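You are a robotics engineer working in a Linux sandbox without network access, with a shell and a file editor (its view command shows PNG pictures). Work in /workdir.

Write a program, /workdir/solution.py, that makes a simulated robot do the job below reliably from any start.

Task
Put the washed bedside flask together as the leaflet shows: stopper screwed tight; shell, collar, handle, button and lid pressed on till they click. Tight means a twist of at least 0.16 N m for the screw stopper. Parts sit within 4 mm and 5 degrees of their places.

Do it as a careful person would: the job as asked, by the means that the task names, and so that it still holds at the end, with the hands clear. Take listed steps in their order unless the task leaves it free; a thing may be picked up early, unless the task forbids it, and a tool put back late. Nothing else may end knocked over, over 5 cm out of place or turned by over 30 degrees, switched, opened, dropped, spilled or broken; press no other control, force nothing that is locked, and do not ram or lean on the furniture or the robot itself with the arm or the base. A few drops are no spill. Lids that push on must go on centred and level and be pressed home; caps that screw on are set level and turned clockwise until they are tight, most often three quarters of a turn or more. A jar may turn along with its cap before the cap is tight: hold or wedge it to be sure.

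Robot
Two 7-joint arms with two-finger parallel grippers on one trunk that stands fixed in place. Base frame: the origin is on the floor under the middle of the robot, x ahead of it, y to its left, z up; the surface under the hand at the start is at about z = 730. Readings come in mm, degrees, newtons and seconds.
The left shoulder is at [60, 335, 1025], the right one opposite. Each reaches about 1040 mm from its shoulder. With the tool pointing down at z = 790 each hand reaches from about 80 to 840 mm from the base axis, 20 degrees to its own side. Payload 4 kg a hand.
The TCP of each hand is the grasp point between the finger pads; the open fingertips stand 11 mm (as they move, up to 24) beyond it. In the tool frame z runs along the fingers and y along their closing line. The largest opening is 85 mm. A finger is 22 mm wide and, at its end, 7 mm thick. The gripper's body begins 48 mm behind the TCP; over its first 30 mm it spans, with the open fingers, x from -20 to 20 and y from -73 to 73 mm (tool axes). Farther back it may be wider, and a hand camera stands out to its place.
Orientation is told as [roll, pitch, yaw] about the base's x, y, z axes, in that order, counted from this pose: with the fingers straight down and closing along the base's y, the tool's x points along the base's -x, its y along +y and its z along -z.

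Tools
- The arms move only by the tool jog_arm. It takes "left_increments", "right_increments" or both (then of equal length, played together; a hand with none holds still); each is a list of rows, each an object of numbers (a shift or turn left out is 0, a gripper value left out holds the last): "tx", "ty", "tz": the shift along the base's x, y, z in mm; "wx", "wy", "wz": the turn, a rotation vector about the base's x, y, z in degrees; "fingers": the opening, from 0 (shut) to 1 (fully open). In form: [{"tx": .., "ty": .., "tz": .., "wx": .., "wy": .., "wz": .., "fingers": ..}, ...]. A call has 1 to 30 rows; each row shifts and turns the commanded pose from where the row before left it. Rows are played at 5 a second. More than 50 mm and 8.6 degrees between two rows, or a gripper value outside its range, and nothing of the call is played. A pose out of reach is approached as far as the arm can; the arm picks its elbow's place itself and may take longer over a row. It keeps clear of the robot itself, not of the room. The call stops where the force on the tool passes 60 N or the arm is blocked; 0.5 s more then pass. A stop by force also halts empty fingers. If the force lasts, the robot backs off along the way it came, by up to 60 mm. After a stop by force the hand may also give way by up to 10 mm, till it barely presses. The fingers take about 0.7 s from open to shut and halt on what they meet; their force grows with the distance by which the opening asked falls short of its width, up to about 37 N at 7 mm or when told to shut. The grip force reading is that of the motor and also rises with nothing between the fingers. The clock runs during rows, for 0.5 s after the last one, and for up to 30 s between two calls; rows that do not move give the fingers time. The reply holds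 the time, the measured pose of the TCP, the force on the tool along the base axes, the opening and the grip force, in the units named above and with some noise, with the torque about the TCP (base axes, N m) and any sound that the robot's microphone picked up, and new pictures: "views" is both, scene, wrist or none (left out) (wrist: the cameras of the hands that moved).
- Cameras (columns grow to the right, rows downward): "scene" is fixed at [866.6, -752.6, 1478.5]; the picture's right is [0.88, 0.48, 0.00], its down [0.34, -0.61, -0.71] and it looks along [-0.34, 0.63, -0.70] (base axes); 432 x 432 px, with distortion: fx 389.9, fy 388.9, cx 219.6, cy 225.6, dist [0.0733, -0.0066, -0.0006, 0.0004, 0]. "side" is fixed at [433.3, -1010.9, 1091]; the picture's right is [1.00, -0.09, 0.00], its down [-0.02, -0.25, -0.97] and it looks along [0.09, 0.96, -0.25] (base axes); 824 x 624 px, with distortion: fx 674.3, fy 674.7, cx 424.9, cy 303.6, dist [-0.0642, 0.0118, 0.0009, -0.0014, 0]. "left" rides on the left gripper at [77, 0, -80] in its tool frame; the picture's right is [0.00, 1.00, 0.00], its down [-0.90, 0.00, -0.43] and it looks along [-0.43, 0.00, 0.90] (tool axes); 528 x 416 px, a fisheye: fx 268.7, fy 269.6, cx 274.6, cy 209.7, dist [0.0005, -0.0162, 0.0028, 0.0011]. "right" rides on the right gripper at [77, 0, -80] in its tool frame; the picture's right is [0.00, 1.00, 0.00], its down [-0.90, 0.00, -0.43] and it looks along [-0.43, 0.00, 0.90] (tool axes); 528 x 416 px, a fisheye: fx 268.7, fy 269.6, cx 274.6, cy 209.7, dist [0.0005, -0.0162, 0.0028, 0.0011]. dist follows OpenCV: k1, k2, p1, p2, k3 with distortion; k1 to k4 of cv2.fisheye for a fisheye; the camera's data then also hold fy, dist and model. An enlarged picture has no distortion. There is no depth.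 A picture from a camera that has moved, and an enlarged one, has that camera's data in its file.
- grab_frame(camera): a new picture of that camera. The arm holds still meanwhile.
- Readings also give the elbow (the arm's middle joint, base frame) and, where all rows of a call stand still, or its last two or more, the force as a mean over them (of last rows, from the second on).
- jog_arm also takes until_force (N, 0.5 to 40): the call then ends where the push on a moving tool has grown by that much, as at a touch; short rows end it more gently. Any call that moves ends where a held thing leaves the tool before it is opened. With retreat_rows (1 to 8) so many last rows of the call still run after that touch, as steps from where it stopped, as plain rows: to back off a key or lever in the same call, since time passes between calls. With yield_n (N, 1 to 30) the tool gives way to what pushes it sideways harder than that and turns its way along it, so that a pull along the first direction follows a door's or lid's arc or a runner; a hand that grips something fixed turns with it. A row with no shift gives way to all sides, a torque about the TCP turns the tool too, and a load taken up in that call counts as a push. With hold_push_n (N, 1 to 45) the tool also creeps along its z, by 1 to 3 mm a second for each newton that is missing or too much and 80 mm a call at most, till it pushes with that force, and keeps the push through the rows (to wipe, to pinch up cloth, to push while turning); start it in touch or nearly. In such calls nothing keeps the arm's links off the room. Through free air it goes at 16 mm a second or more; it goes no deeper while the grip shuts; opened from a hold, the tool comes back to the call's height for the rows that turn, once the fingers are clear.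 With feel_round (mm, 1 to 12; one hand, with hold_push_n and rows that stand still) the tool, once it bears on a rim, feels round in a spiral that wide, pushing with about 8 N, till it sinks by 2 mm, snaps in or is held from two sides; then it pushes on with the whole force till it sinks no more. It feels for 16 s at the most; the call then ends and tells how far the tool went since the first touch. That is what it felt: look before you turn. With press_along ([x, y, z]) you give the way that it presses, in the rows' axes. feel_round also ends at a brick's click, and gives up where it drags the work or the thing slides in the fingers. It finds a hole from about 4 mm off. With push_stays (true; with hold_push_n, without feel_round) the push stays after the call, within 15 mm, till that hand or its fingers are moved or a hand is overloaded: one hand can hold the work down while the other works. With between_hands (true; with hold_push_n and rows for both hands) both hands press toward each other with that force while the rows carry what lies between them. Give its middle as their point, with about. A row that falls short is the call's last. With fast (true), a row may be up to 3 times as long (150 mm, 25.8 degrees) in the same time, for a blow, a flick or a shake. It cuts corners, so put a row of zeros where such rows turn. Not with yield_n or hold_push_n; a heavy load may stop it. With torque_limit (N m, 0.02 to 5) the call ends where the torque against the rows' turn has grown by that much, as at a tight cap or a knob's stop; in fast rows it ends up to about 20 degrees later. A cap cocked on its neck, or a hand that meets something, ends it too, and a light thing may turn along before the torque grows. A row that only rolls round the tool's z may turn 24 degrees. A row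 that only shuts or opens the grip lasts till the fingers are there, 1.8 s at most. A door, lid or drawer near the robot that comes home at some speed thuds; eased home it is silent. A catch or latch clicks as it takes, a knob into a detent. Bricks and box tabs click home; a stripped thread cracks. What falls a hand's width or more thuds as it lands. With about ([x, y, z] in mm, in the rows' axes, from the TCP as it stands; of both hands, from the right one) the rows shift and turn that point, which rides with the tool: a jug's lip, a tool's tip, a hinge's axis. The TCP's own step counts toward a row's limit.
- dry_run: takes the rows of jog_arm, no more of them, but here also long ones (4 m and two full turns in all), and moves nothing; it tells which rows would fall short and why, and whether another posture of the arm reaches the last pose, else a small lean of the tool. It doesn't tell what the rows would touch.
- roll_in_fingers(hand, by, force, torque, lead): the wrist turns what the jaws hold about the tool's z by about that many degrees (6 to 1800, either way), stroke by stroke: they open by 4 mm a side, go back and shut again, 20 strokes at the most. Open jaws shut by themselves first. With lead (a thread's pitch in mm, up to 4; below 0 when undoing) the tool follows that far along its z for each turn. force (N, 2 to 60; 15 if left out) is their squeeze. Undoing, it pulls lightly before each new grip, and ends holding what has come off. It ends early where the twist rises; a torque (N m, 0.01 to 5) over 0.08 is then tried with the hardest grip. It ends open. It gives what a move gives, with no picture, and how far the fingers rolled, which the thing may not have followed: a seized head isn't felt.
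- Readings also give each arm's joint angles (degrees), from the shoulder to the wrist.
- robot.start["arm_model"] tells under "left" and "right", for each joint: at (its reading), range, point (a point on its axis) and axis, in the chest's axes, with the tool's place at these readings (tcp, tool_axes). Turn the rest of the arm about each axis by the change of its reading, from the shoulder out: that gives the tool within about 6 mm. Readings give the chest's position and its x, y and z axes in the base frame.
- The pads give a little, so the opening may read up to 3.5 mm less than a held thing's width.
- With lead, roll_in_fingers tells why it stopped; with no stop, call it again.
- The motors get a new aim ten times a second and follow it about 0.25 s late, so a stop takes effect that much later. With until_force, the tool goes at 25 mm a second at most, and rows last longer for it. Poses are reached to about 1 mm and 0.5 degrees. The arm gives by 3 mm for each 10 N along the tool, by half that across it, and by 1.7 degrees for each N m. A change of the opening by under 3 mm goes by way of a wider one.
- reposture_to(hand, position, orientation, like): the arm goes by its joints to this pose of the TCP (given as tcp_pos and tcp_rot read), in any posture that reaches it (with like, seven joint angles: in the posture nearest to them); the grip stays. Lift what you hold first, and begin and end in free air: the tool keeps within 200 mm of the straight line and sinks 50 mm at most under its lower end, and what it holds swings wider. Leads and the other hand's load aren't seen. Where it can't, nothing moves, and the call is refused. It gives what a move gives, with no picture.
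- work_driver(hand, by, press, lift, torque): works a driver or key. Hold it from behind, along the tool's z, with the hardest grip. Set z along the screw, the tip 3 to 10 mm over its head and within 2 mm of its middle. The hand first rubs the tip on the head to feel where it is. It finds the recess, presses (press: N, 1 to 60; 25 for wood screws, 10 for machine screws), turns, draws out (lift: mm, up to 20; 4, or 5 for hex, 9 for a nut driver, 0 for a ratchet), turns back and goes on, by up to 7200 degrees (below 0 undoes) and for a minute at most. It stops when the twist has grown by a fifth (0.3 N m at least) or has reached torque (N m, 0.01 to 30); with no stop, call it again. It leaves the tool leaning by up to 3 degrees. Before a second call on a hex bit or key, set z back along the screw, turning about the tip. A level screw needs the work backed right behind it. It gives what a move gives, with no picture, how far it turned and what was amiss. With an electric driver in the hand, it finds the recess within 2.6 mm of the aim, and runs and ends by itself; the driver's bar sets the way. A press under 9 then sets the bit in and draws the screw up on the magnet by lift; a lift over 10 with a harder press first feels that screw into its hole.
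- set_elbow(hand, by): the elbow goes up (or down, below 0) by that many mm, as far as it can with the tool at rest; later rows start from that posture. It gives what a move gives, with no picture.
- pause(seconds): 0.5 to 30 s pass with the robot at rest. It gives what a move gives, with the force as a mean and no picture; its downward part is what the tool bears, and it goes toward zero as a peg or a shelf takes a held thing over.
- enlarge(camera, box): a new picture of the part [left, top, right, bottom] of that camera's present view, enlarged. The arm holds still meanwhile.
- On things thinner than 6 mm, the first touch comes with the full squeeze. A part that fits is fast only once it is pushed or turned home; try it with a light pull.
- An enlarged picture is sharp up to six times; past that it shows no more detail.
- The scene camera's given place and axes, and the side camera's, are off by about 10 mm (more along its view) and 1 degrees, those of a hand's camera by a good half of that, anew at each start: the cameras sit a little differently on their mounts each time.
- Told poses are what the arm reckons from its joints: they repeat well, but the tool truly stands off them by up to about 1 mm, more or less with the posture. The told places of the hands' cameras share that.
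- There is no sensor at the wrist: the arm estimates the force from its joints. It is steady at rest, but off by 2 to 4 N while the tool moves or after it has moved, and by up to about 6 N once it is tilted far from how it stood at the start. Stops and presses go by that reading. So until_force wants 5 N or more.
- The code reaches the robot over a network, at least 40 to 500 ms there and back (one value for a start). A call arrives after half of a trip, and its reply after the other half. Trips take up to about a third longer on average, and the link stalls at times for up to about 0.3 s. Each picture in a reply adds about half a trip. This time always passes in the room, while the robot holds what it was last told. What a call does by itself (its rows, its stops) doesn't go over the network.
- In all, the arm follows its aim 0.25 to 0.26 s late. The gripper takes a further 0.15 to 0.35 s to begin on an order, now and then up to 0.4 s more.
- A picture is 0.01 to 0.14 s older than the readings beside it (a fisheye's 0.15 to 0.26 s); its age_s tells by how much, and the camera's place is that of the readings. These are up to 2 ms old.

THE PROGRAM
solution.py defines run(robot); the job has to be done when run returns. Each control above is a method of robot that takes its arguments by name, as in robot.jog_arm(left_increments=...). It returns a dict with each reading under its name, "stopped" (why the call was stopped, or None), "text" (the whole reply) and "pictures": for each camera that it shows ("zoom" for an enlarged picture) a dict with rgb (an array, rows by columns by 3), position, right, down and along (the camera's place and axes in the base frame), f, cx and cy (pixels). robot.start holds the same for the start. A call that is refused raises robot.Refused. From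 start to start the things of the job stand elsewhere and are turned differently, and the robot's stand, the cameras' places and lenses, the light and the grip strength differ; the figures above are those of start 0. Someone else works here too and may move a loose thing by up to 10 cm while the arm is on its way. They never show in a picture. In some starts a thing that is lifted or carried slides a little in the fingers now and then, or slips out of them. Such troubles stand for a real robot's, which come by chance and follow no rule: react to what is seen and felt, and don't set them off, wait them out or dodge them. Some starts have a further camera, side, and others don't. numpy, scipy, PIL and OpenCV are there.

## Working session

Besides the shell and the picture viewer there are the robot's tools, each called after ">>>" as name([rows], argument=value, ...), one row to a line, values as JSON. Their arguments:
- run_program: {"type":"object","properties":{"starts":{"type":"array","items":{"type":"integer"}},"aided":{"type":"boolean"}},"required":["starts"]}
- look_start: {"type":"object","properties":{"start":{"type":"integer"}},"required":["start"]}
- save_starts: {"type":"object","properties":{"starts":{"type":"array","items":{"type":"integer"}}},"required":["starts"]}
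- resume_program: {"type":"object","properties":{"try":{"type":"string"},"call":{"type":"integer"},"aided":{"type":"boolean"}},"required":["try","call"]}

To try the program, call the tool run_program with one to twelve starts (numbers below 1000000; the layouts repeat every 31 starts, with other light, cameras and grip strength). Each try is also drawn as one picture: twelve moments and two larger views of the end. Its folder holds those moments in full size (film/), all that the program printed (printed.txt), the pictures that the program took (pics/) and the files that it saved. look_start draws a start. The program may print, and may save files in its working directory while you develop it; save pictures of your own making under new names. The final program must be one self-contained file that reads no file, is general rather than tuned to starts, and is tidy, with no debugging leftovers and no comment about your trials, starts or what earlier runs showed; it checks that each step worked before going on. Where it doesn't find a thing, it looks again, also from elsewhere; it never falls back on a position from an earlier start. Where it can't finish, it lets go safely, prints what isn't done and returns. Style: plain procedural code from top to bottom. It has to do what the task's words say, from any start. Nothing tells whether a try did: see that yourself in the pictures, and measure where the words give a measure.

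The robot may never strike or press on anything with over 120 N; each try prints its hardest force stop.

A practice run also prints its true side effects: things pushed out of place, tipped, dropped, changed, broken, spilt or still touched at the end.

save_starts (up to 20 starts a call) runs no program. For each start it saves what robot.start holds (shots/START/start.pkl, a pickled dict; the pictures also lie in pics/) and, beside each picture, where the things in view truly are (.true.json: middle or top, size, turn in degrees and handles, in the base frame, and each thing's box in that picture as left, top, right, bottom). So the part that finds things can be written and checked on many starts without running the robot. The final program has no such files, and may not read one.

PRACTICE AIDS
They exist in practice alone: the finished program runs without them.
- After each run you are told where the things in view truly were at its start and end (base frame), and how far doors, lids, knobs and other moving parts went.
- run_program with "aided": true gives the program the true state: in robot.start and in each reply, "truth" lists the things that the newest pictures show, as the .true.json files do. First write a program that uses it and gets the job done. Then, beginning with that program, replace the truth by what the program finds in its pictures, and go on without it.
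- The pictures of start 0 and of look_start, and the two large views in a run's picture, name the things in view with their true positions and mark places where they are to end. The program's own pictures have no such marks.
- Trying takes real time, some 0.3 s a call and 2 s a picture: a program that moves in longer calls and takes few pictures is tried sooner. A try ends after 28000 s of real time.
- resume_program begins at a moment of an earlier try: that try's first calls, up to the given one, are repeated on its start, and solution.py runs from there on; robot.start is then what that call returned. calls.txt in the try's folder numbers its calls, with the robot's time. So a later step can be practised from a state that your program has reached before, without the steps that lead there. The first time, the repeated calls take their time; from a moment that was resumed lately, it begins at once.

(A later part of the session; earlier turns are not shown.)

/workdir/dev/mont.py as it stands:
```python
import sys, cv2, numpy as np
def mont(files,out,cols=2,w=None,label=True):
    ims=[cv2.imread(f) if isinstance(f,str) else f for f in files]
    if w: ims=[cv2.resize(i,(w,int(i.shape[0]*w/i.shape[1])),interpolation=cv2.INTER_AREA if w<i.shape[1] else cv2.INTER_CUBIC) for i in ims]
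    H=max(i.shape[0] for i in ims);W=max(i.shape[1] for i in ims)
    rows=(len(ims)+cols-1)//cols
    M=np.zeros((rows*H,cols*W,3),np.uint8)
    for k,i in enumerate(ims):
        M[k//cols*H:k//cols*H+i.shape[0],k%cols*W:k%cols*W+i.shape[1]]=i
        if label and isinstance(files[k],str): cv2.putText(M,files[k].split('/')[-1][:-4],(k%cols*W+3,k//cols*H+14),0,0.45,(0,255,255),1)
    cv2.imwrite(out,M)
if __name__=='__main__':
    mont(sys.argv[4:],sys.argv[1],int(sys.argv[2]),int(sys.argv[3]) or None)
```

```bash
cd /workdir && cat src/g_plan.py src/h_travel.py
```

```text
# ---------------------------------------------------------------- planning

def arm_posture(hand, pose):
    """Joint angles, elbow and wrist of the arm when it holds this pose with its elbow up."""
    wrist = apply(pose, [0, 0, -TOOL_LENGTH])
    span = wrist - SHOULDERS[hand]
    length = np.linalg.norm(span)
    at_shoulder, at_wrist = (np.degrees(np.arccos(np.clip((a * a + length ** 2 - b * b) / (2 * a * length), -1, 1)))
                             for a, b in ((UPPER_ARM, FOREARM), (FOREARM, UPPER_ARM)))
    pitch, bend = np.degrees(np.arccos(span[2] / length)) - at_shoulder, at_shoulder + at_wrist
    upper_arm = frame(SHOULDERS[hand], (0, 0, heading(span))) @ frame(turn=(0, pitch, 0))
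    local = (upper_arm @ frame(turn=(0, bend, 0)))[:3, :3].T @ pose[:3, :3]
    side = SIDES[hand]
    joints = [-side * heading(span), pitch, 0, bend, side * heading(local[:, 2]),
              np.degrees(np.arccos(np.clip(local[2, 2], -1, 1))), -side * heading(local[2])]
    return np.array(joints), apply(upper_arm, [0, 0, UPPER_ARM]), wrist


def strain(hand, pose, spare=0.0):
    """How awkward the pose is for the arm; infinite when less than spare is left to a joint's limit."""
    joints, _, wrist = arm_posture(hand, pose)
    _, pitch, _, bend, roll, flex, spin = joints
    if min(bend - 17, 141 - bend, 135 - abs(roll), flex - 12, 113 - flex, 163 - abs(spin)) < spare:
        return np.inf
    if SIDES[hand] * min(wrist[1], pose[1, 3], key=lambda y: SIDES[hand] * y) < -230:
        return np.inf
    return (max(0, 40 - bend) + max(0, 10 - pitch) + max(0, 30 - flex) + max(0, abs(spin) - 110) / 2) / 30


@functools.cache
def hand_points(opening):
    """Points on the fingers, the palm and the cameras, in the tool's frame."""
    blocks = [(-30, -38, -170, 30, 38, -70), (-38, -25, -170, 38, 25, -85), (-55, -20, -122, -30, 20, -85),
              (38, -22, -115, 100, 22, -76), (38, -45, -168, 77, 45, -138)]
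    grids = [list(itertools.product(*np.linspace(block[:3], block[3:], 4).T)) for block in blocks]
    return np.vstack([*[link[::3] if index > 3 else link for index, link in enumerate(finger_links(opening))], *grids])


def arm_points(hand, pose, opening):
    """Points of the hand and of the arm's middle line, with the thickness around each."""
    _, elbow, wrist = arm_posture(hand, pose)
    outside = apply(pose, hand_points(round(opening)))
    middle = np.vstack([np.linspace(apply(pose, [0, 0, -190]), wrist, 5), np.linspace(wrist, elbow, 9)])
    return np.vstack([np.insert(outside, 3, 0, axis=1), np.insert(middle, 3, 52, axis=1)])


def clearance(points, skip=None):
    """Distances of the points from the room and from all parts but one, where that is under 120."""
    cells = np.clip(np.round((points - CORNER) / STEP), 0, np.subtract(state["room"].shape, 1)).astype(int)
    gaps = state["room"][tuple(cells.T)]
    low, high = points[:, :2].min(0) - 180, points[:, :2].max(0) + 180
    for name, pose in state["places"].items():
        if name != skip and np.all((pose[:2, 3] > low) & (pose[:2, 3] < high)):
            gaps = np.minimum(gaps, gap_to(name, pose, points))
    return gaps


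def pose_cost(hand, pose, opening, skip=None, rise=0.0):
    """The cost of holding this pose and of rising from it."""
    cost = max(strain(hand, pose, 5), strain(hand, lifted(pose, rise), 3))
    if cost == np.inf:
        return cost
    points = arm_points(hand, pose, opening)
    gap = np.min(clearance(points[:, :3], skip) - points[:, 3])
    above_tips = apply(inverse(pose), points[:, :3])[:, 2] < -25
    gap = min(gap, np.min((points[:, 2] - points[:, 3])[above_tips]) - TABLE)
    return cost + max(0, 25 - gap) ** 2 / 100 if gap > 4 else np.inf


def lifted(pose, height):
    return frame((0, 0, height)) @ pose


def load_points(hand, opening):
    """Points on what the hand holds, or else its fingertips' middle, in the tool's frame."""
    name, in_hand = state["held"].get(hand, (None, None))
    return apply(in_hand, hull_points(name)) if name else np.array([[0, 0, finger_reach(opening)]])


def room_for(hand, poses, opening):
    """The least distance of the arm and its load from anything, over these poses."""
    load = load_points(hand, opening)
    points = np.vstack([np.vstack([arm_points(hand, pose, opening), np.insert(apply(pose, load), 3, 0, axis=1)])
                        for pose in poses])
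    return np.min(clearance(points[:, :3], state["held"].get(hand, [None])[0]) - points[:, 3])


def route(hand, start, end, opening):
    """Corners of a clear way from start to end: up over the loose things, across and down."""
    load = load_points(hand, opening)
    least = [max(0, TABLE + CARRY_HEIGHT - apply(pose, load)[:, 2].min()) for pose in (start, end)]
    lifts = sorted(itertools.product((0, 25, 50, 80, 120, 160, -50, -100), repeat=2),
                   key=lambda pair: sum(lift if lift >= 0 else 300 - lift for lift in pair))
    for margin, pair in itertools.product((20, 10), lifts):
        corners = [lifted(pose, max(0, low + lift)) for pose, low, lift in zip((start, end), least, pair)]
        if any(strain(hand, corner) == np.inf for corner in corners[int(strain(hand, start) == np.inf):]):
            continue
        poses = way(hand, *corners, 20)
        if room_for(hand, [corners[0], *poses], opening) > margin:
            if all(10 < arm_posture(hand, pose)[0][3] < 144 for pose in poses):
                return [*corners, end]
    return None


def grip_pose(name, turn, tilt):
    """The tool's pose in the frame of a standing part that it grips, and the part's width there."""
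    width, depth, _ = GRIPS[name]
    offset = 0
    if name == "handle":
        width, offset = (46, 2) if turn % 180 else (width, -8)
    aside = np.clip(tilt / 4, -6, 6)
    height = HEIGHTS[name] - depth + (11 - abs(aside)) * abs(np.sin(np.radians(tilt)))
    return hand_pose((offset, 0, height), turn, tilt) @ frame((aside, 0, -finger_reach(width))), width


def standing_grips(name, for_flask):
    turns = {"handle": range(0, 360, 360 if for_flask else 90),
             "collar": [turn for turn in range(0, 360, 15) if abs(turn % 180 - 90) >= 45]}
    return [(tilt / 30 if tilt >= 0 else -tilt / 8, *grip_pose(name, turn, tilt))
            for turn in turns.get(name, range(0, 360, 15))
            for tilt in (range(-10, 51, 10) if for_flask else range(-30, 71, 10))]


def on_flask(pose):
    return pose[2, 3] > TABLE + 5 and pose[2, 2] > 0.9


def plan_move(name, grips, goals):
    """The cheapest cost, hand, grip, width and goal for taking the part to one of the goals.

    A grip is its cost, the tool's pose in the part's frame and the width. A goal is its cost, the
    part's pose and the height from which it comes down."""
    place, known, picks = state["places"][name], {}, []
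    rise = max(30, TABLE + CARRY_HEIGHT - place[2, 3])
    for hand, (cost, grip, width) in itertools.product(SIDES, grips):
        cost += pose_cost(hand, lifted(place @ grip, 20 * on_flask(place)), min(85, width + 16), name, rise)
        if cost < np.inf:
            spin = lean_and_spin(hand, place @ grip)[1]
            cost += abs(spin - lean_and_spin(hand, tool_pose(hand))[1]) / 500 + 0.2 * (hand != state["working"])
            picks.append((cost, hand, grip, width, spin))
    best = (np.inf, None, None, None, None)
    for cost, hand, grip, width, spin in sorted(picks, key=lambda pick: pick[0]):
        for extra, goal, rise in goals:
            if cost + extra < best[0]:
                pose = lifted(goal @ grip, 20 * on_flask(goal))
                key = (hand, *np.round(pose, 1).ravel())
                if key not in known:
                    known[key] = pose_cost(hand, pose, min(85, width + 12), name, rise), lean_and_spin(hand, pose)[1]
                total = cost + extra + known[key][0] + abs(known[key][1] - spin) / 500
                if total < best[0]:
                    best = (total, hand, grip, width, goal)
    return best


def seat_pose(name, target, yaw=0):
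    """Where the part goes on the flask, given the pose of the part that it is lined up with."""
    height = TABLE + SEATS[name][0] + THREAD_DEPTH * (name == "stopper")
    if name == "handle":
        return frame((*target[:2, 3], height), (0, 0, heading(target[:, 0]))) @ frame((HANDLE_OFFSET, 0, 0))
    return frame((*target[:2, 3], height), (0, 0, yaw))


def entry_height(name):
    """How far above its seat the part is clear of what it goes into."""
    top = max(state["places"][each][2, 3] + HEIGHTS[each] for each in state["built"])
    return 23 if name == "handle" else top + 6 - seat_pose(name, np.eye(4))[2, 3]


def fork_pose(collar, tilt):
    """The pose in which the fingers stand on both sides of the fitted handle."""
    return collar @ hand_pose((FORK_RADIUS, 0, 36), 0, tilt)


def screw_pose(hand, stopper):
    return frame(stopper[:3, 3]) @ grip_pose("stopper", bearing(hand, stopper[:3, 3]) + 240, 0)[0]


def plan_tightening(collar):
    """The cheapest cost, screwing hand, holding hand and tilt of the holding hand."""
    plans = []
    for (turner, holder), tilt in itertools.product(itertools.permutations(SIDES), (70, 78)):
        fork = fork_pose(collar, tilt)
        cost = max(pose_cost(holder, fork @ frame((0, 0, -back)), FORK_OPENING, "handle") for back in (15, FORK_RUN))
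        cost += strain(turner, lifted(screw_pose(turner, seat_pose("stopper", collar)), 45), 3)
        plans.append((cost, turner, holder, tilt))
    return min(plans)


def flask_goals(name):
    """Goals on the flask. The collar's yaw has to suit the handle and the tightening as well."""
    target, goals = state["places"][SEATS[name][1]], []
    for yaw in range(0, 360, 360 if name == "handle" else 15):
        goal, cost = seat_pose(name, target, yaw), 0
        if name == "collar":
            cost = plan_tightening(goal)[0]
        if name == "collar" and cost < np.inf:
            seat, grips = seat_pose("handle", goal), standing_grips("handle", True)
            stand, state["places"]["collar"] = state["places"]["collar"], goal
            after_regrip = min(extra + pose_cost(hand, lifted(seat @ grip, 20), 30, "handle", 70)
                               for hand in SIDES for extra, grip, _ in grips)
            cost += min(plan_move("handle", grips, [(0, seat, 70)])[0], after_regrip + REGRIP_COST)
            state["places"]["collar"] = stand
        goals.append((cost, goal, 70 if name == "handle" else entry_height(name) + 10))
    return goals


def spot_costs(name, spots):
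    """How ill each spot suits the part: too far from or near to a shoulder, or crowded."""
    spans = np.array([np.linalg.norm((spots - shoulder)[:, :2], axis=1) for shoulder in SHOULDERS.values()])
    low, high = (clearance(spots + [0, 0, z], name) for z in (5, 100))
    low = low - RADII[name]
    cost = ((spans - 600).clip(0) + (380 - spans).clip(0)).sum(0) / 120 + (spans.min(0) - 610).clip(0) / 30
    return cost + (40 - low).clip(0) / 30 + (110 - high).clip(0) / 80, low


def table_goals(name, count=6):
    """Goals on the best free spots of the table."""
    low, high = state["table"].min((0, 1)), state["table"].max((0, 1))
    spots = np.array([(x, y, TABLE) for x in np.arange(low[0], high[0], 8) for y in np.arange(low[1], high[1], 8)
                      if cv2.pointPolygonTest(state["table"], (float(x), float(y)), True) > 8])
    costs, gaps = spot_costs(name, spots)
    costs[gaps < 14] = np.inf
    goals = []
    for _ in range(count):
        cost, spot = costs.min(), spots[costs.argmin()]
        goals += [(cost, frame(spot, (0, 0, yaw)), CARRY_HEIGHT) for yaw in range(0, 360, 15)]
        costs[np.linalg.norm(spots - spot, axis=1) < 60] = np.inf
    return goals


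def plan_step(name):
    """Plans to take the part to the flask or, where that is awkward, to a handier spot first."""
    if name == "foot":
        return plan_move(name, standing_grips(name, False), table_goals(name))
    direct = plan_move(name, standing_grips(name, True), flask_goals(name))
    if direct[0] < (2 * REGRIP_COST + 2 * (name == "collar") if name not in state["shifted"] else np.inf):
        return direct
    detour = plan_move(name, standing_grips(name, False), table_goals(name))
    return detour if detour[0] + REGRIP_COST < direct[0] else direct



# ---------------------------------------------------------------- travelling

def go_to(hand, pose, pace=20.0):
    """Moves the tool straight to the pose, and checks that it got there."""
    for _ in range(2):
        stopped = move(hand, pose, pace, rest=2)
        if stopped:
            raise RuntimeError(stopped)
        if np.linalg.norm((tool_pose(hand) - pose)[:3, 3]) < 1.8:
            return
    raise RuntimeError("the arm does not reach its aim")


def raise_elbow(hand):
    sag = arm_posture(hand, tool_pose(hand))[1][2] - reading(hand, "elbow")[2]
    if sag > 8:
        call("set_elbow", hand=hand, by=float(sag))


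def travel(hand, pose, opening=None):
    """Takes the tool to the pose along a clear way."""
    start, poses = tool_pose(hand), []
    corners = route(hand, start, pose, opening or float(reading(hand, "opening")))
    if corners is None:
        raise RuntimeError("there is no clear way")
    for a, b in zip([start, *corners], corners):
        if not np.allclose(a, b):
            poses += [*way(hand, a, b), b]
    stopped = play(hand, poses, opening, rest=2)
    if stopped:
        raise RuntimeError(stopped)
    raise_elbow(hand)
    if np.linalg.norm((tool_pose(hand) - pose)[:3, 3]) > 8:
        go_to(hand, pose)


def park(hand):
    if np.linalg.norm(tool_pose(hand)[:3, 3] - PARKING[hand]) > 20:
        spin = np.clip(lean_and_spin(hand, tool_pose(hand))[1], -130, 130)
        travel(hand, hand_pose(PARKING[hand], bearing(hand, PARKING[hand]) + 180 + spin))


def work_with(hand):
    park("left" if hand == "right" else "right")
    state["working"] = hand


def advance(hand, pose, pace, force):
    """Moves the tool gently to the pose; tells whether it got there without touching anything."""
    state["sounds"] = []
    for _ in range(6):
        before = tool_pose(hand)
        stopped = move(hand, pose, pace, until_force=force)
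        if not stopped:
            return True
        if "left the tool" in stopped:
            raise RuntimeError(stopped)
        progress = (tool_pose(hand) - before)[:3, 3] @ unit((pose - before)[:3, 3])
        if state["sounds"] or progress < 0.5 + pace / 2:
            break
    return False


def set_fingers(hand, opening):
    play(hand, [], min(opening, 85), rest=3)


# ---------------------------------------------------------------- looking

def view_from(hand, picture):
    return make_view(hand, picture, tool_pose(hand), float(reading(hand, "opening")))


def wide_view(hand):
    return view_from(hand, call("grab_frame", camera=hand)["pictures"][hand])


def close_view(hand, name, pose, margin):
    """An enlarged picture of the part and of a margin around it."""
    first = state["first view"][hand]
    view = {**first, "told": tool_pose(hand) @ inverse(first["tool"]) @ first["told"]}
    pixels, size = project(view, apply(pose, hull_points(name))), np.array(view["free"].shape[::-1])
    half = np.ptp(pixels, axis=0).max() / 2 + margin * pixels_per_mm(view, apply(pose, [0, 0, HEIGHTS[name]]))
    half = np.clip(half, 45, size.min() / 2)
    middle = np.clip((pixels.min(0) + pixels.max(0)) / 2, half, size - half)
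    box = [int(edge) for edge in (*(middle - half), *(middle + half))]
    return view_from(hand, call("enlarge", camera=hand, box=box)["pictures"]["zoom"])


def screens(hand, name, pose):
    """The parts that may hide some of this one from the hand's camera."""
    places = dict(state["places"])
    if hand in state["held"]:
        places[state["held"][hand][0]] = tool_pose(hand) @ state["held"][hand][1]
    return [(other, place) for other, place in places.items()
            if other != name and np.linalg.norm((place - pose)[:2, 3]) < 160]


def best_yaw(views, name, pose, swing, others):
    """The pose turned by up to swing so that it matches best; the collar's match counts a fitted handle too."""
    def match(turned):
        pieces = [(name, turned)] + [("handle", seat_pose("handle", turned))] * (name != "handle" and "handle" in state["built"])
        return sum(edge_match(view, *piece, np.zeros((1, 3)), 1.5, others, most=600)[0, 0] for view in views for piece in pieces)
    return max((pose @ frame(turn=(0, 0, yaw)) for yaw in sorted(range(-swing, swing + 1, 2), key=abs)), key=match)


def sight(hand, name, pose, reach, swing=0):
    """Measures the part within reach and swing of the pose in a close picture; None if it isn't there."""
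    views, others = [close_view(hand, name, pose, reach + 4)], screens(hand, name, pose)
    yaws = range(-swing, swing + 1, 3) if name == "handle" else [0]
    found = [slide_search(views, name, pose @ frame(turn=(0, 0, yaw)), level_grid(reach, 2), 2, others) for yaw in yaws]
    pose = max(found, key=lambda each: each[1])[0]
    pose = slide_search(views, name, pose, level_grid(2, 0.5), 0.7, others)[0]
    if name == "collar":
        pose = best_yaw(views, name, pose, swing, [other for other in others if other[0] != "handle"])
    pose, share = refine(views, name, pose, np.eye(6)[table_freedoms(name)], others=others)
    return pose if share > 0.33 else None


def look_over_table():
    """Pictures of the whole table, from both hands."""
    views = []
    for hand, side in SIDES.items():
        work_with(hand)
        for x, y, z, spin, tilt in OUTLOOKS[::1 if reading(hand, "joint angles")[6] > 0 else -1]:
            position = np.array([x, side * y, z])
            travel(hand, hand_pose(position, bearing(hand, position) + 180 + side * spin, tilt), 85)
            views.append(wide_view(hand))
    return views


def look_around(point):
    """Pictures of the table around the point, from the nearer hand."""
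    hand, views = min(SIDES, key=lambda each: abs(np.linalg.norm((point - SHOULDERS[each])[:2]) - 500)), []
    work_with(hand)
    for spin in (-70, 0, 70)[::1 if lean_and_spin(hand, tool_pose(hand))[1] < 0 else -1]:
        for lean in (10, 25, 40, 55, -10):
            pose = hand_pose(point, bearing(hand, point) + 180, lean) @ frame((0, 0, -270), (0, 0, -spin))
            if strain(hand, pose, 3) < np.inf and room_for(hand, [pose], 85) > 25:
                travel(hand, pose, 1)
                views.append(wide_view(hand))
                break
    return views


def survey():
    """Calibrates the hand cameras and maps the parts and all else on the table."""
    views = [view_from(hand, state["robot"].start["pictures"][hand]) for hand in SIDES]
    state["first view"] = dict(zip(SIDES, views))
    for hand, side in SIDES.items():
        play(hand, [tool_pose(hand) @ frame(turn=(0, 0, -20 * side * np.sign(reading(hand, "joint angles")[6])))])
    views += look_over_table()
    for hand in SIDES:
        centre_on_fingers([view for view in views if view["hand"] == hand and view["opening"] > 84])
    views = [make_view(view["hand"], view["lens"], view["tool"], view["opening"]) for view in views]
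    state["places"] = find_parts(views)
    map_room(find_obstacles(views, state["places"]), state["places"])


def search(name):
    """Looks for a part that is not where it was: first around there, then all over the table."""
    last = state["places"].pop(name, None)
    state["missed"].setdefault(name, []).extend([] if last is None else [last])
    for nearby in (True, False)[int(last is None):]:
        views = look_around(np.array([*last[:2, 3], TABLE])) if nearby else look_over_table()
        for pose, share in table_fits(views, name, standing(name), count=10) if views else []:
            ruled_out = any(np.linalg.norm((pose - each)[:2, 3]) < 8 for each in state["missed"].get(name, [])[-3:])
            if share > 0.3 and unoccupied(name, pose, state["places"]) and not ruled_out:
                state["places"][name] = pose
                return
    raise RuntimeError(f"the {name} is nowhere to be seen")
```

```bash
cd /workdir && cat src/i_job.py dev/tail.py mk.sh dev/ed.py
```

```text
# ---------------------------------------------------------------- handling the parts

def take(hand, name, grip, width):
    """Looks at the part from close by, grips it and measures how it sits in the fingers."""
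    planned, depth, squeeze = state["places"][name], *GRIPS[name][1:]
    travel(hand, lifted(planned @ grip, depth + 25), min(85, width + 16))
    place = sight(hand, name, planned, 14, 180)
    if place is None:
        search(name)
        raise RuntimeError("it stood elsewhere")
    state["places"][name] = place
    if np.linalg.norm(turn_of(place @ inverse(planned))) > 12:
        raise RuntimeError("it stood turned")
    go_to(hand, lifted(place @ grip, depth + 8))
    if not advance(hand, place @ grip, 5, 10):
        raise RuntimeError("the fingers met something on the way down")
    set_fingers(hand, width - squeeze)
    if abs(reading(hand, "opening") - width) > 5:
        raise RuntimeError("the fingers did not get it")
    in_hand = inverse(tool_pose(hand)) @ place
    in_hand[1, 3] = inverse(grip)[1, 3]
    gripped = sight(hand, name, tool_pose(hand) @ in_hand, 4, 6)
    state["held"][hand] = (name, in_hand if gripped is None else inverse(tool_pose(hand)) @ gripped)


def check_grip(hand):
    """Measures anew how the part sits in the fingers, in case it has slid."""
    name, in_hand = state["held"][hand]
    tool = tool_pose(hand)
    pose = tool @ in_hand
    views, others = [close_view(hand, name, pose, 8)], screens(hand, name, pose)
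    freedoms = [[*tool[:3, 0], 0, 0, 0], [*tool[:3, 2], 0, 0, 0], [0, 0, 0, *tool[:3, 1]]]
    fits = [refine(views, name, pose, freedoms, tool[:3, 3], others)]
    if fits[0][1] < 0.6:
        shifts = level_grid(12, 1.5)[:, [0, 2, 1]] @ tool[:3, :3].T
        found = [slide_search(views, name, tool @ frame(turn=(0, swing, 0)) @ in_hand, shifts, 1.5, others)
                 for swing in range(-24, 25, 3)]
        fits += [refine(views, name, each, freedoms, tool[:3, 3], others)
                 for each, _ in sorted(found, key=lambda each: -each[1])[:3]]
    slid, share = max(fits, key=lambda fit: fit[1])
    if share < 0.3:
        raise RuntimeError("it does not show in the fingers")
    if np.linalg.norm((slid - pose)[:3, 3]) > 2 or np.linalg.norm(turn_of(slid @ inverse(pose))) > 2:
        state["held"][hand] = (name, inverse(tool) @ slid)


def held_pose(hand):
    return tool_pose(hand) @ state["held"][hand][1]


def holding_at(hand, pose):
    """The tool's pose that puts the held part at this pose."""
    return pose @ inverse(state["held"][hand][1])


def let_go(hand, pose):
    """Opens the fingers on a part that stands at this pose, and lifts them clear of it."""
    name = state["held"].pop(hand)[0]
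    state["places"][name] = pose
    set_fingers(hand, reading(hand, "opening") + 12)
    move(hand, lifted(tool_pose(hand), GRIPS[name][1] + 25), 15, rest=2)


def set_down(hand, goal):
    """Stands the held part on the table."""
    name = state["held"][hand][0]
    travel(hand, lifted(holding_at(hand, goal), 25))
    check_grip(hand)
    go_to(hand, lifted(holding_at(hand, goal), 6))
    advance(hand, lifted(holding_at(hand, goal), -1.5), 1.5, 7)
    let_go(hand, goal)
    state["shifted"].add(name)


def shift_flask(name, pose):
    """Takes over a new measure of one fitted part for all of them."""
    change = pose @ inverse(state["places"][name])
    for each in state["built"]:
        state["places"][each] = change @ state["places"][each]


def find_flask(hand, name):
    """Measures where this fitted part, and with it the flask, now stands."""
    pose = sight(hand, name, state["places"][name], 20, 30)
    if pose is None:
        raise RuntimeError("the flask is not where it stood")
    shift_flask(name, pose)


def viewpoint(hand, name, goal):
    """A pose beside the goal from which the camera sees the flask past the held part."""
    target = SEATS[name][1]
    top = apply(state["places"][target], [0, 0, HEIGHTS[target]])
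    for rise, share in itertools.product((20, 50, 90, 140), (1, 0.7, 0.4)):
        pose = lifted(holding_at(hand, goal), entry_height(name) + rise)
        ahead, eye = unit(pose[:3, 0] * [1, 1, 0]), apply(pose, [77, 0, -80])
        rays = apply(pose, load_points(hand, 0)) - eye
        shadow = np.max((eye + rays * (top[2] - eye[2]) / rays[:, 2:] - top) @ ahead)
        back = 75 if name == "handle" else np.clip(shadow + 0.8 * SOLIDS[target][-1][1], 25, 110)
        pose = frame(-share * back * ahead) @ pose
        if strain(hand, pose, 1) < np.inf and room_for(hand, [pose], float(reading(hand, "opening"))) > 10:
            return pose
    raise RuntimeError("there is no room to look at the flask")


def press_home(hand, name, idle):
    """Presses in small steps till the part clicks, then eases off."""
    steps, force = 0, 0
    while "snap" not in state["sounds"] and steps < 18 and force < CLICK_FORCES[name]:
        steps, force = steps + 1, nudge(hand, -1) - idle
    if force > 2:
        nudge(hand, min(round(force / 2), steps))
    return "snap" in state["sounds"]


def insert(hand, name, yaw):
    """Lines the held part up with the flask and lets it down; tells whether it came home."""
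    target = SEATS[name][1]
    travel(hand, viewpoint(hand, name, seat_pose(name, state["places"][target], yaw)))
    check_grip(hand)
    find_flask(hand, target)
    outlook, seat = tool_pose(hand), holding_at(hand, seat_pose(name, state["places"][target], yaw))
    above = lifted(seat, max(outlook[2, 3] - seat[2, 3], entry_height(name) + 10))
    move(hand, above, 20)
    go_to(hand, lifted(seat, entry_height(name)))
    idle, state["sounds"] = reading(hand, "contact_force")[2], []
    if advance(hand, lifted(seat, 6), 3.5, 7):
        advance(hand, lifted(seat, 2 if name == "handle" else -5), 1, 6)
    if name in CLICK_FORCES:
        home = tool_pose(hand)[2, 3] - seat[2, 3] < 12 and press_home(hand, name, idle)
    else:
        home = abs(tool_pose(hand)[2, 3] - seat[2, 3]) < 3
    if not home:
        move(hand, above, 10)
        move(hand, outlook, 20)
    return home


def fit(name):
    """Takes the part to the flask, or to a handier spot on the table."""
    if name not in state["places"]:
        search(name)
    cost, hand, grip, width, goal = plan_step(name)
    if name == "foot" and spot_costs(name, state["places"][name][None, :3, 3])[0][0] < cost + 0.7:
        return state["built"].append(name)
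    if cost == np.inf:
        raise RuntimeError("neither hand can get at it")
    work_with(hand)
    take(hand, name, grip, width)
    if not on_flask(goal):
        return set_down(hand, goal)
    yaw = heading(goal[:, 0])
    if not any(insert(hand, name, yaw) for _ in range(3)):
        raise RuntimeError("it does not go home")
    let_go(hand, seat_pose(name, state["places"][SEATS[name][1]], yaw))
    state["built"].append(name)
    sight(hand, name, state["places"][name], 4)


def tighten():
    """Screws the stopper in while the other hand stops the handle, till a further twist moves it no more."""
    cost, turner, holder, tilt = plan_tightening(state["places"]["collar"])
    if cost == np.inf:
        raise RuntimeError("no hand can hold the handle")
    work_with(turner)
    travel(turner, lifted(screw_pose(turner, state["places"]["stopper"]), 42), 62)
    find_flask(turner, "collar")
    fork = fork_pose(state["places"]["collar"], tilt)
    travel(holder, fork @ frame((0, 0, -FORK_RUN)), FORK_OPENING + 20)
    if not advance(holder, fork, 5, 10):
        raise RuntimeError("the holding hand met something")
    set_fingers(holder, FORK_OPENING)
    for _ in range(4):
        if not advance(turner, screw_pose(turner, state["places"]["stopper"]), 5, 10):
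            raise RuntimeError("the fingers met something on the way down")
        text = call("roll_in_fingers", hand=turner, by=720, force=30, torque=TWIST, lead=THREAD_PITCH)["text"]
        rolled, seized = float(re.search(r"fingers rolled: (\S+)", text)[1]), "rose to the torque" in text
        stopper = state["places"]["stopper"]
        stopper[2, 3] = max(stopper[2, 3] - THREAD_PITCH * rolled / 360, TABLE + SEATS["stopper"][0])
        set_fingers(turner, 66)
        move(turner, lifted(tool_pose(turner), 42), 15)
        raise_elbow(turner)
        go_to(turner, lifted(screw_pose(turner, stopper), 42))
        find_flask(turner, "collar")
        state["tight"] = seized and rolled < 20 and stopper[2, 3] < TABLE + SEATS["stopper"][0] + 3
        if state["tight"]:
            break
    set_fingers(holder, FORK_OPENING + 30)
    move(holder, fork @ frame((0, 0, -FORK_RUN)), 15)
    park(holder)
    if not state["tight"]:
        raise RuntimeError("the stopper does not come tight")


def refasten():
    """A joint has popped open: grips each clicking part in turn and presses it home again."""
    state["popped"] = False
    for name in [each for each in state["built"] if each in CLICK_FORCES and each != "button"]:
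        place, grips = state["places"][name], standing_grips(name, True)
        if name == "shell" and "liner" in state["built"]:
            grips = [(0, hand_pose((0, 0, 105), turn, tilt), 71.5) for turn in range(0, 360, 15) for tilt in (80, 90)]
        opening = min(85, grips[0][2] + 16)
        costs = {(hand, index): extra + max(pose_cost(hand, place @ grip @ frame((0, 0, -back)), opening, name)
                                            for back in (2, 70))
                 for hand in SIDES for index, (extra, grip, _) in enumerate(grips)}
        hand, index = min(costs, key=costs.get)
        work_with(hand)
        travel(hand, place @ grips[index][1] @ frame((0, 0, -70)), opening)
        find_flask(hand, name)
        pose = state["places"][name] @ grips[index][1]
        if advance(hand, pose, 5, 10):
            set_fingers(hand, grips[index][2] - GRIPS[name][2])
            if "snap" not in state["sounds"]:
                advance(hand, lifted(pose, -3), 1, 5)
            move(hand, pose, opening=opening, rest=4)
        move(hand, pose @ frame((0, 0, -70)), 15)


def clear_up():
    """After a setback: stands down what a hand still holds, and frees the fingers of the others."""
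    for hand in SIDES:
        if hand in state["held"]:
            name = state["held"][hand][0]
            try:
                check_grip(hand)
            except RuntimeError:
                state["places"][name] = held_pose(hand)
                del state["held"][hand]
                search(name)
                continue
            stand = state["places"][name]
            set_down(hand, frame(table_goals(name)[0][1][:3, 3], turn_of(stand)) if on_flask(stand) else stand)
        elif reading(hand, "grip_force") > 3:
            set_fingers(hand, reading(hand, "opening") + 14)


def run(robot):
    state.update({"robot": robot, "readings": robot.start, "aim": {}, "sounds": [], "popped": False,
                  "mount": {hand: np.eye(4) for hand in SIDES}, "room": np.full((1, 1, 1), 1000.0),
                  "places": {}, "held": {}, "built": [], "shifted": set(), "missed": {}, "tight": False})
    survey()
    assemble()


def assemble():
    setbacks = 0
    while setbacks < 6:
        name = next((each for each in PARTS if each not in state["built"]), None)
        try:
            clear_up()
            if state["popped"]:
                refasten()
            elif name == "button" and not state["tight"]:
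                tighten()
            elif name:
                fit(name)
            else:
                break
        except (RuntimeError, state["robot"].Refused) as trouble:
            print(f"{name}: {trouble}")
            setbacks += 1
    for hand in SIDES:
        park(hand)


# ======== dev tail
import pickle, traceback, os
np.set_printoptions(precision=1,suppress=True,linewidth=200)
DEV={'n':0,'views':[],'truth':{},'log':open('dev.txt','w')}
def dlog(*a): print(f"[{DEV['n']} {state['readings'].get('t',0):.0f}s]",*a,file=DEV['log'],flush=True)
def _wrap(name):
    def deco(f):
        old=globals()[name]; globals()[name]=lambda *a,**k:f(old,*a,**k)
    return deco
@_wrap('call')
def _(old,control,**k):
    r=old(control,**k); DEV['n']+=1
    if r.get('truth'): DEV['truth']={t['name'].split()[-1]:t for t in r['truth']}
    ex=[l for l in r['text'].split('\n') if l and not l.startswith(('left','right','chest','t:'))]
    h='left' if 'left_increments' in k else 'right' if 'right_increments' in k else k.get('hand')
    if h: dlog('   ',control[:3],h[0],len(k.get(h+'_increments',[])),{a:b for a,b in k.items() if 'incre' not in a and a!='hand'} or '',r[h+'_tcp_pos'],r[h+'_tcp_rot'],'F',r[h+'_contact_force'],'Tz',r[h+'_ft_torque'][2],'op',r[h+'_opening'],r[h+'_grip_force'],'J',np.round(r[h+'_joint angles']).astype(int),*ex)
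    return r
def _true(n):
    t=DEV['truth'].get(n)
    return t and (np.array(t['centre']),t['yaw'],t.get('tilt'),t.get('foot_top_z'))
def _err(n,p):
    t=_true(n)
    if not t or p is None: return ''
    return f"err {apply(p,[3.5*(n=='collar'),0,HEIGHTS[n]/2])-t[0]} dyaw {wrap(heading(p[:,0])-t[1])*(n in BOXES):.1f} tilt {t[2]} z {t[3]}"
@_wrap('refine')
def _(old,*a,**k):
    r=old(*a,**k); DEV['last']=r; return r
@_wrap('close_view')
def _(old,hand,name,pose,margin):
    v=old(hand,name,pose,margin)
    DEV['views'].append(dict(n=DEV['n'],hand=hand,name=name,pose=pose,tool=v['tool'],opening=v['opening'],lens={k:x for k,x in v['lens'].items() if k!='rgb'},truth=DEV['truth'],mount=dict(state['mount']),held=dict(state['held']),places=dict(state['places']),by=[f.name for f in traceback.extract_stack() if f.name not in('_','<lambda>')][-3:]))
    return v
@_wrap('wide_view')
def _(old,hand):
    v=old(hand)
    DEV['views'].append(dict(n=DEV['n'],hand=hand,name=None,tool=v['tool'],opening=v['opening'],lens={k:x for k,x in v['lens'].items() if k!='rgb'},truth=DEV['truth'],mount=dict(state['mount']),held=dict(state['held']),places=dict(state['places'])))
    return v
@_wrap('sight')
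def _(old,hand,name,pose,*a,**k):
    r=old(hand,name,pose,*a,**k); p,s=DEV['last']
    dlog('SIGHT',name,'ok' if r is not None else 'MISS',f'{s:.2f}',p[:3,3],'moved',(p-pose)[:3,3],_err(name,p)); return r
@_wrap('check_grip')
def _(old,hand):
    n,g=state['held'][hand]
    try: return old(hand)
    finally:
        p,s=DEV['last']; d=inverse(tool_pose(hand))@p
        dlog('GRIP',n,f'{s:.2f}','d',(d-g)[:3,3],turn_of(d@inverse(g))[1].round(1),'ADOPTED' if state['held'][hand][1] is not g else '',_err(n,held_pose(hand)))
@_wrap('plan_step')
def _(old,name):
    r=old(name); dlog('PLAN',name,round(r[0],1),r[1],*([] if r[1] is None else ['tilt',np.degrees(np.arcsin(r[2][2,0])).round(),'goal',r[4][:3,3],heading(r[4][:,0]).round()])); return r
def print(*a,**k):
    import builtins
    if not k: dlog('TROUBLE',*a); a=[str(x)[:90] for x in a]
    builtins.print(*a,**k)
def _checkpoint(tag):
    dlog('=====',tag)
    s={k:v for k,v in state.items() if k not in('robot','readings','room','first view','aim')}
    pickle.dump(s,open(f"state{DEV['n']}.pkl",'wb'))
    if not os.path.exists('room.pkl'): pickle.dump({'room':state['room'].clip(-4,250).astype('i2'),'first view':{h:{**v,'fields':{}} for h,v in state['first view'].items()}},open('room.pkl','wb'))
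@_wrap('fit')
def _(old,name): _checkpoint(name); return old(name)
@_wrap('tighten')
def _(old): _checkpoint('tighten'); return old()
@_wrap('refasten')
def _(old): _checkpoint('refasten'); print('POP'); return old()
@_wrap('search')
def _(old,n): _checkpoint('search '+n); return old(n)
@_wrap('table_fits')
def _(old,v,n,*a,**k):
    r=old(v,n,*a,**k); dlog('FITS',n,[(p[:3,3].round().tolist(),round(float(s),2)) for p,s in r[:3]]); return r
@_wrap('survey')
def _(old):
    if state['robot'].start['t']>1:
        state.update(pickle.loads(zlib.decompress(base64.b64decode(RESUME)))); DEV['n']=RESUME_N; return
    old(); dlog('MOUNT',[(m[:3,3],turn_of(m)) for m in state['mount'].values()])
    for n,p in state['places'].items(): dlog('FOUND',n,p[:2,3],heading(p[:,0]).round())
@_wrap('run')
def _(old,robot):
    try: old(robot)
    except Exception as e: dlog(traceback.format_exc()); print('CRASH',repr(e)[:200],state['built'][-1:])
    finally: pickle.dump(DEV['views'],open('views.pkl','wb')); dlog('END')
#!/bin/sh
# sh mk.sh            -> dev build;  sh mk.sh final -> final build;  sh mk.sh runs/NNN_startS CALL -> resume build
cd /workdir
cat src/*.py > solution.py
[ "$1" = final ] && exit 0
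cat dev/tail.py >> solution.py
[ -n "$2" ] && python - "$1" "$2" >> solution.py <<'P'
import sys,pickle,zlib,base64
s=pickle.load(open(f'{sys.argv[1]}/state{sys.argv[2]}.pkl','rb')); s.update(pickle.load(open(f'{sys.argv[1]}/room.pkl','rb')))
print('import zlib,base64\nRESUME_N=',sys.argv[2],'\nRESUME=',base64.b64encode(zlib.compress(pickle.dumps(s),9)))
P
[ -n "$3" ] && cat "$3" >> solution.py
python -m py_compile solution.py
import re,glob
def _file(text):
    F=[f for f in glob.glob('/workdir/src/*.py') if text in open(f).read()]; assert len(F)==1,(text,F); return F[0]
def sub(a,b):
    p=_file(a); s=open(p).read(); assert s.count(a)==1,a; open(p,'w').write(s.replace(a,b))
def fn(name,new):
    p=_file('def '+name+'('); s=open(p).read(); m=re.search(r'^(@functools.cache\n)?def '+name+r'\(.*?(?=^\n\n|\Z)',s,re.S|re.M)
    open(p,'w').write(s[:m.start()]+(new.strip('\n')+'\n'+s[m.end():] if new else s[m.end()+2:]))
```

```bash
cd /workdir && cat dev/lib.py dev/mock.py; ls runs/023_start0 runs/023_start0/film; ls dev
```

```text
import pickle,sys,glob,time,os
os.chdir('/workdir'); sys.path.insert(0,'dev')
from mont import mont
for f in sorted(glob.glob('src/*.py')): exec(compile(open(f).read(),f,'exec'))
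np.set_printoptions(precision=2,suppress=True,linewidth=170)
TRUTH=pickle.load(open('dev/truth.pkl','rb'))
def true_poses(s):
    P={}
    for n,t in TRUTH[s%31].items():
        k=n.split()[-1]
        if k in PROFILES or k in BOXES: P[k]=frame([*t['centre'][:2],730],[0,0,t['yaw']])@frame([-3.5 if k=='collar' else 0,0,0])
    return P
def load_survey(path):
    state['mount']={h:np.eye(4) for h in SIDES}
    L=pickle.load(open(path,'rb'))
    return [make_view(e['hand'],e['pic'],e['tool'],e['opening']) for e in L]
def draw(v,P,gam=.8,up=1):
    im=(255*(v['lens']['rgb'][...,::-1]/255.)**gam).astype('u1').copy(); im[v['free']<.5]//=2
    im=cv2.resize(im,None,fx=up,fy=up)
    for n,T in P.items():
        for p in seen_edges(v,n,T)[1]: cv2.circle(im,(int(((p[0]+.5)*up-.5)*16),int(((p[1]+.5)*up-.5)*16)),8,(0,255,0),-1,cv2.LINE_AA,4)
    return im
CAL29={'right':frame([5.11,-2.05,-10],[-.54,.51,-.19]),'left':frame([1.55,7.02,3.18],[.23,-.19,-.08])}
def old_view(e,margin=1.5):
    state['readings']=e['r']; h=e['cam']
    return make_view(h,e['pic'],tool_pose(h),e['r'][h+'_opening'])
def precal(path):
    V=load_survey(path)
    for h in SIDES: centre_on_fingers([v for v in V if v['hand']==h and v['opening']>84])
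    return [make_view(v['hand'],v['lens'],v['tool'],v['opening']) for v in V]
def load_run(d):
    V=pickle.load(open(d+'/views.pkl','rb')); F=[f for f in sorted(glob.glob(d+'/pics/*.png'),key=lambda f:int(os.path.basename(f).split('_')[0])) if not os.path.basename(f).startswith('000')]
    assert len(F)==len(V),(len(F),len(V))
    for v,f in zip(V,F): v['file']=f
    return V
def open_view(e):
    state.update(mount=dict(e['mount']),held=e['held'],places=dict(e['places']))
    return make_view(e['hand'],{**e['lens'],'rgb':cv2.imread(e['file'])[...,::-1]},e['tool'],e['opening'])
def others_of(e):
    P=dict(e['places'])
    for n,g in e['held'].values(): P[n]=e['tool']@g
    return [(n,p) for n,p in P.items() if n!=e['name'] and np.linalg.norm((p-e['pose'])[:2,3])<160]
def survey_views(d):
    V=[open_view(e) for e in load_run(d)[:10]]
    return list(pickle.load(open(d+'/room.pkl','rb'))['first view'].values())+V
def sheet(path,ims,cols,w=400):
    ims=[cv2.resize(i,(w,int(w*ims[0].shape[0]/ims[0].shape[1])),interpolation=cv2.INTER_AREA) for i in ims]; ims+=[0*ims[0]]*(-len(ims)%cols)
    cv2.imwrite(path,np.vstack([np.hstack(ims[i:i+cols]) for i in range(0,len(ims),cols)]))
exec(open('/workdir/dev/lib.py').read())
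def room_of(s):
    if os.path.exists(f'dev/obst{s}.npy'): return np.load(f'dev/obst{s}.npy')
    H=np.zeros(np.multiply(TILES,TILE//STEP)); G=np.dstack([*np.indices(H.shape)*STEP,0*H])+CORNER
    for n,t in TRUTH[s].items():
        k=n.split()[-1]
        if k in('leaflet','bottle','dish'):
            L=apply(inverse(frame(t['centre'],(0,0,t['yaw']))),G); m=(abs(L[...,0])<t['size'][0]/2)&(abs(L[...,1])<t['size'][1]/2)
            H[m]=((L[...,1]/193+.5)*265)[m] if k=='leaflet' else t['size'][2]
    return H
T={}
tool_pose=lambda h:T[h]
def go(h,p,op):
    r=route(h,T[h],p,op); T[h]=p; return '' if r else '!route'
rng=np.random.default_rng(int(sys.argv[1])); 
for s in map(int,sys.argv[2:]):
    t=time.time(); P=true_poses(s)
    for n in P: P[n]=frame(P[n][:3,3],(0,0,(heading(P[n][:,0]) if sys.argv[1]=='0' else rng.uniform(0,360))*(n in BOXES)))
    state.update(places=P,held={},built=['foot'],working='right',shifted=set()); map_room(room_of(s),P)
    home={h:hand_pose(PARKING[h],bearing(h,PARKING[h])+180) for h in SIDES}; T.update(home); out=[]
    for n in PARTS:
        for k in range(3):
            c,h,grip,w,goal=plan_step(n)
            if n=='foot':
                stay=spot_costs(n,P[n][None,:3,3])[0][0]; out.append(f'stay{stay:.1f}/{c:.1f}')
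                if stay<c+.7: break
            if c==np.inf: out.append(n.upper()+'-FAIL'); break
            e=''
            if h!=state['working']: o=state['working']; e+=go(o,home[o],60); state['working']=h
            e+=go(h,lifted(P[n]@grip,GRIPS[n][1]+25),min(85,w+16)); T[h]=P[n]@grip; state['held'][h]=(n,inverse(grip))
            fl=goal[2,3]>735
            e+=go(h,lifted(goal@frame((50*(n=='handle' and fl),0,0))@grip,entry_height(n)+20 if fl else 20),w); state['held']={}; T[h]=goal@grip; P[n]=goal
            tl=np.degrees(np.arcsin(grip[2,0]))
            if abs(tl)>5 or c>1.5 or e or not fl: out.append(f"{n[:3]}{'' if fl else '>T'}:{h[0]}{tl:.0f},{c:.1f}{e}")
            state['shifted'].add(n)
            if fl or n=='foot': break
        if c==np.inf and n!='foot': P[n]=seat_pose(n,P[SEATS[n][1]],90)
        state['built'].append(n)
        if n=='stopper': c,a,b,tl=plan_tightening(P['collar']); out.append(f"fork{b[0]}{heading(P['collar'][:,0]):.0f},{c:.1f}"+go(b,home[b],30)+go(b,fork_pose(P['collar'],tl)@frame((0,0,-FORK_RUN)),30)+go(b,home[b],30))
    print(s,f'{time.time()-t:.0f}s',*out,flush=True)
runs/023_start0:
calls.txt
dev.txt
film
film.png
pics
printed.txt
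room.pkl
solution.py
state103.pkl
state120.pkl
state137.pkl
state154.pkl
state188.pkl
state205.pkl
state224.pkl
state244.pkl
state25.pkl
state253.pkl
state261.pkl
state268.pkl
state274.pkl
state280.pkl
state37.pkl
state54.pkl
state70.pkl
state79.pkl
state85.pkl
views.pkl

runs/023_start0/film:
00_0s.png
01_26s.png
02_75s.png
03_102s.png
04_123s.png
05_160s.png
06_189s.png
07_238s.png
08_286s.png
09_357s.png
10_458s.png
11_564s.png
base.py
cal.pkl
cal12.pkl
cal14.pkl
cal2.pkl
cal20.pkl
cal25.pkl
cal28.pkl
cal29.pkl
cal5.pkl
cal8.pkl
cal9.pkl
e1.py
e2.py
e3.py
e4.py
e5.py
e6.py
e7.py
e8.py
ed.py
f1.py
f2.py
lib.py
m0.pkl
m0.py
m1.pkl
m1.py
m2.py
mock.py
mont.py
obst12.npy
obst14.npy
obst2.npy
obst20.npy
obst25.npy
obst28.npy
obst29.npy
obst5.npy
obst8.npy
obst9.npy
q1.py
q10.py
q11.py
q12.py
q13.py
q14.py
q2.py
q3.py
q4.py
q5.py
q6.py
q7.py
q8.py
q9.py
r1.py
r2.py
s1.py
t1.py
t2.py
tail.py
truth.pkl
x.py
```

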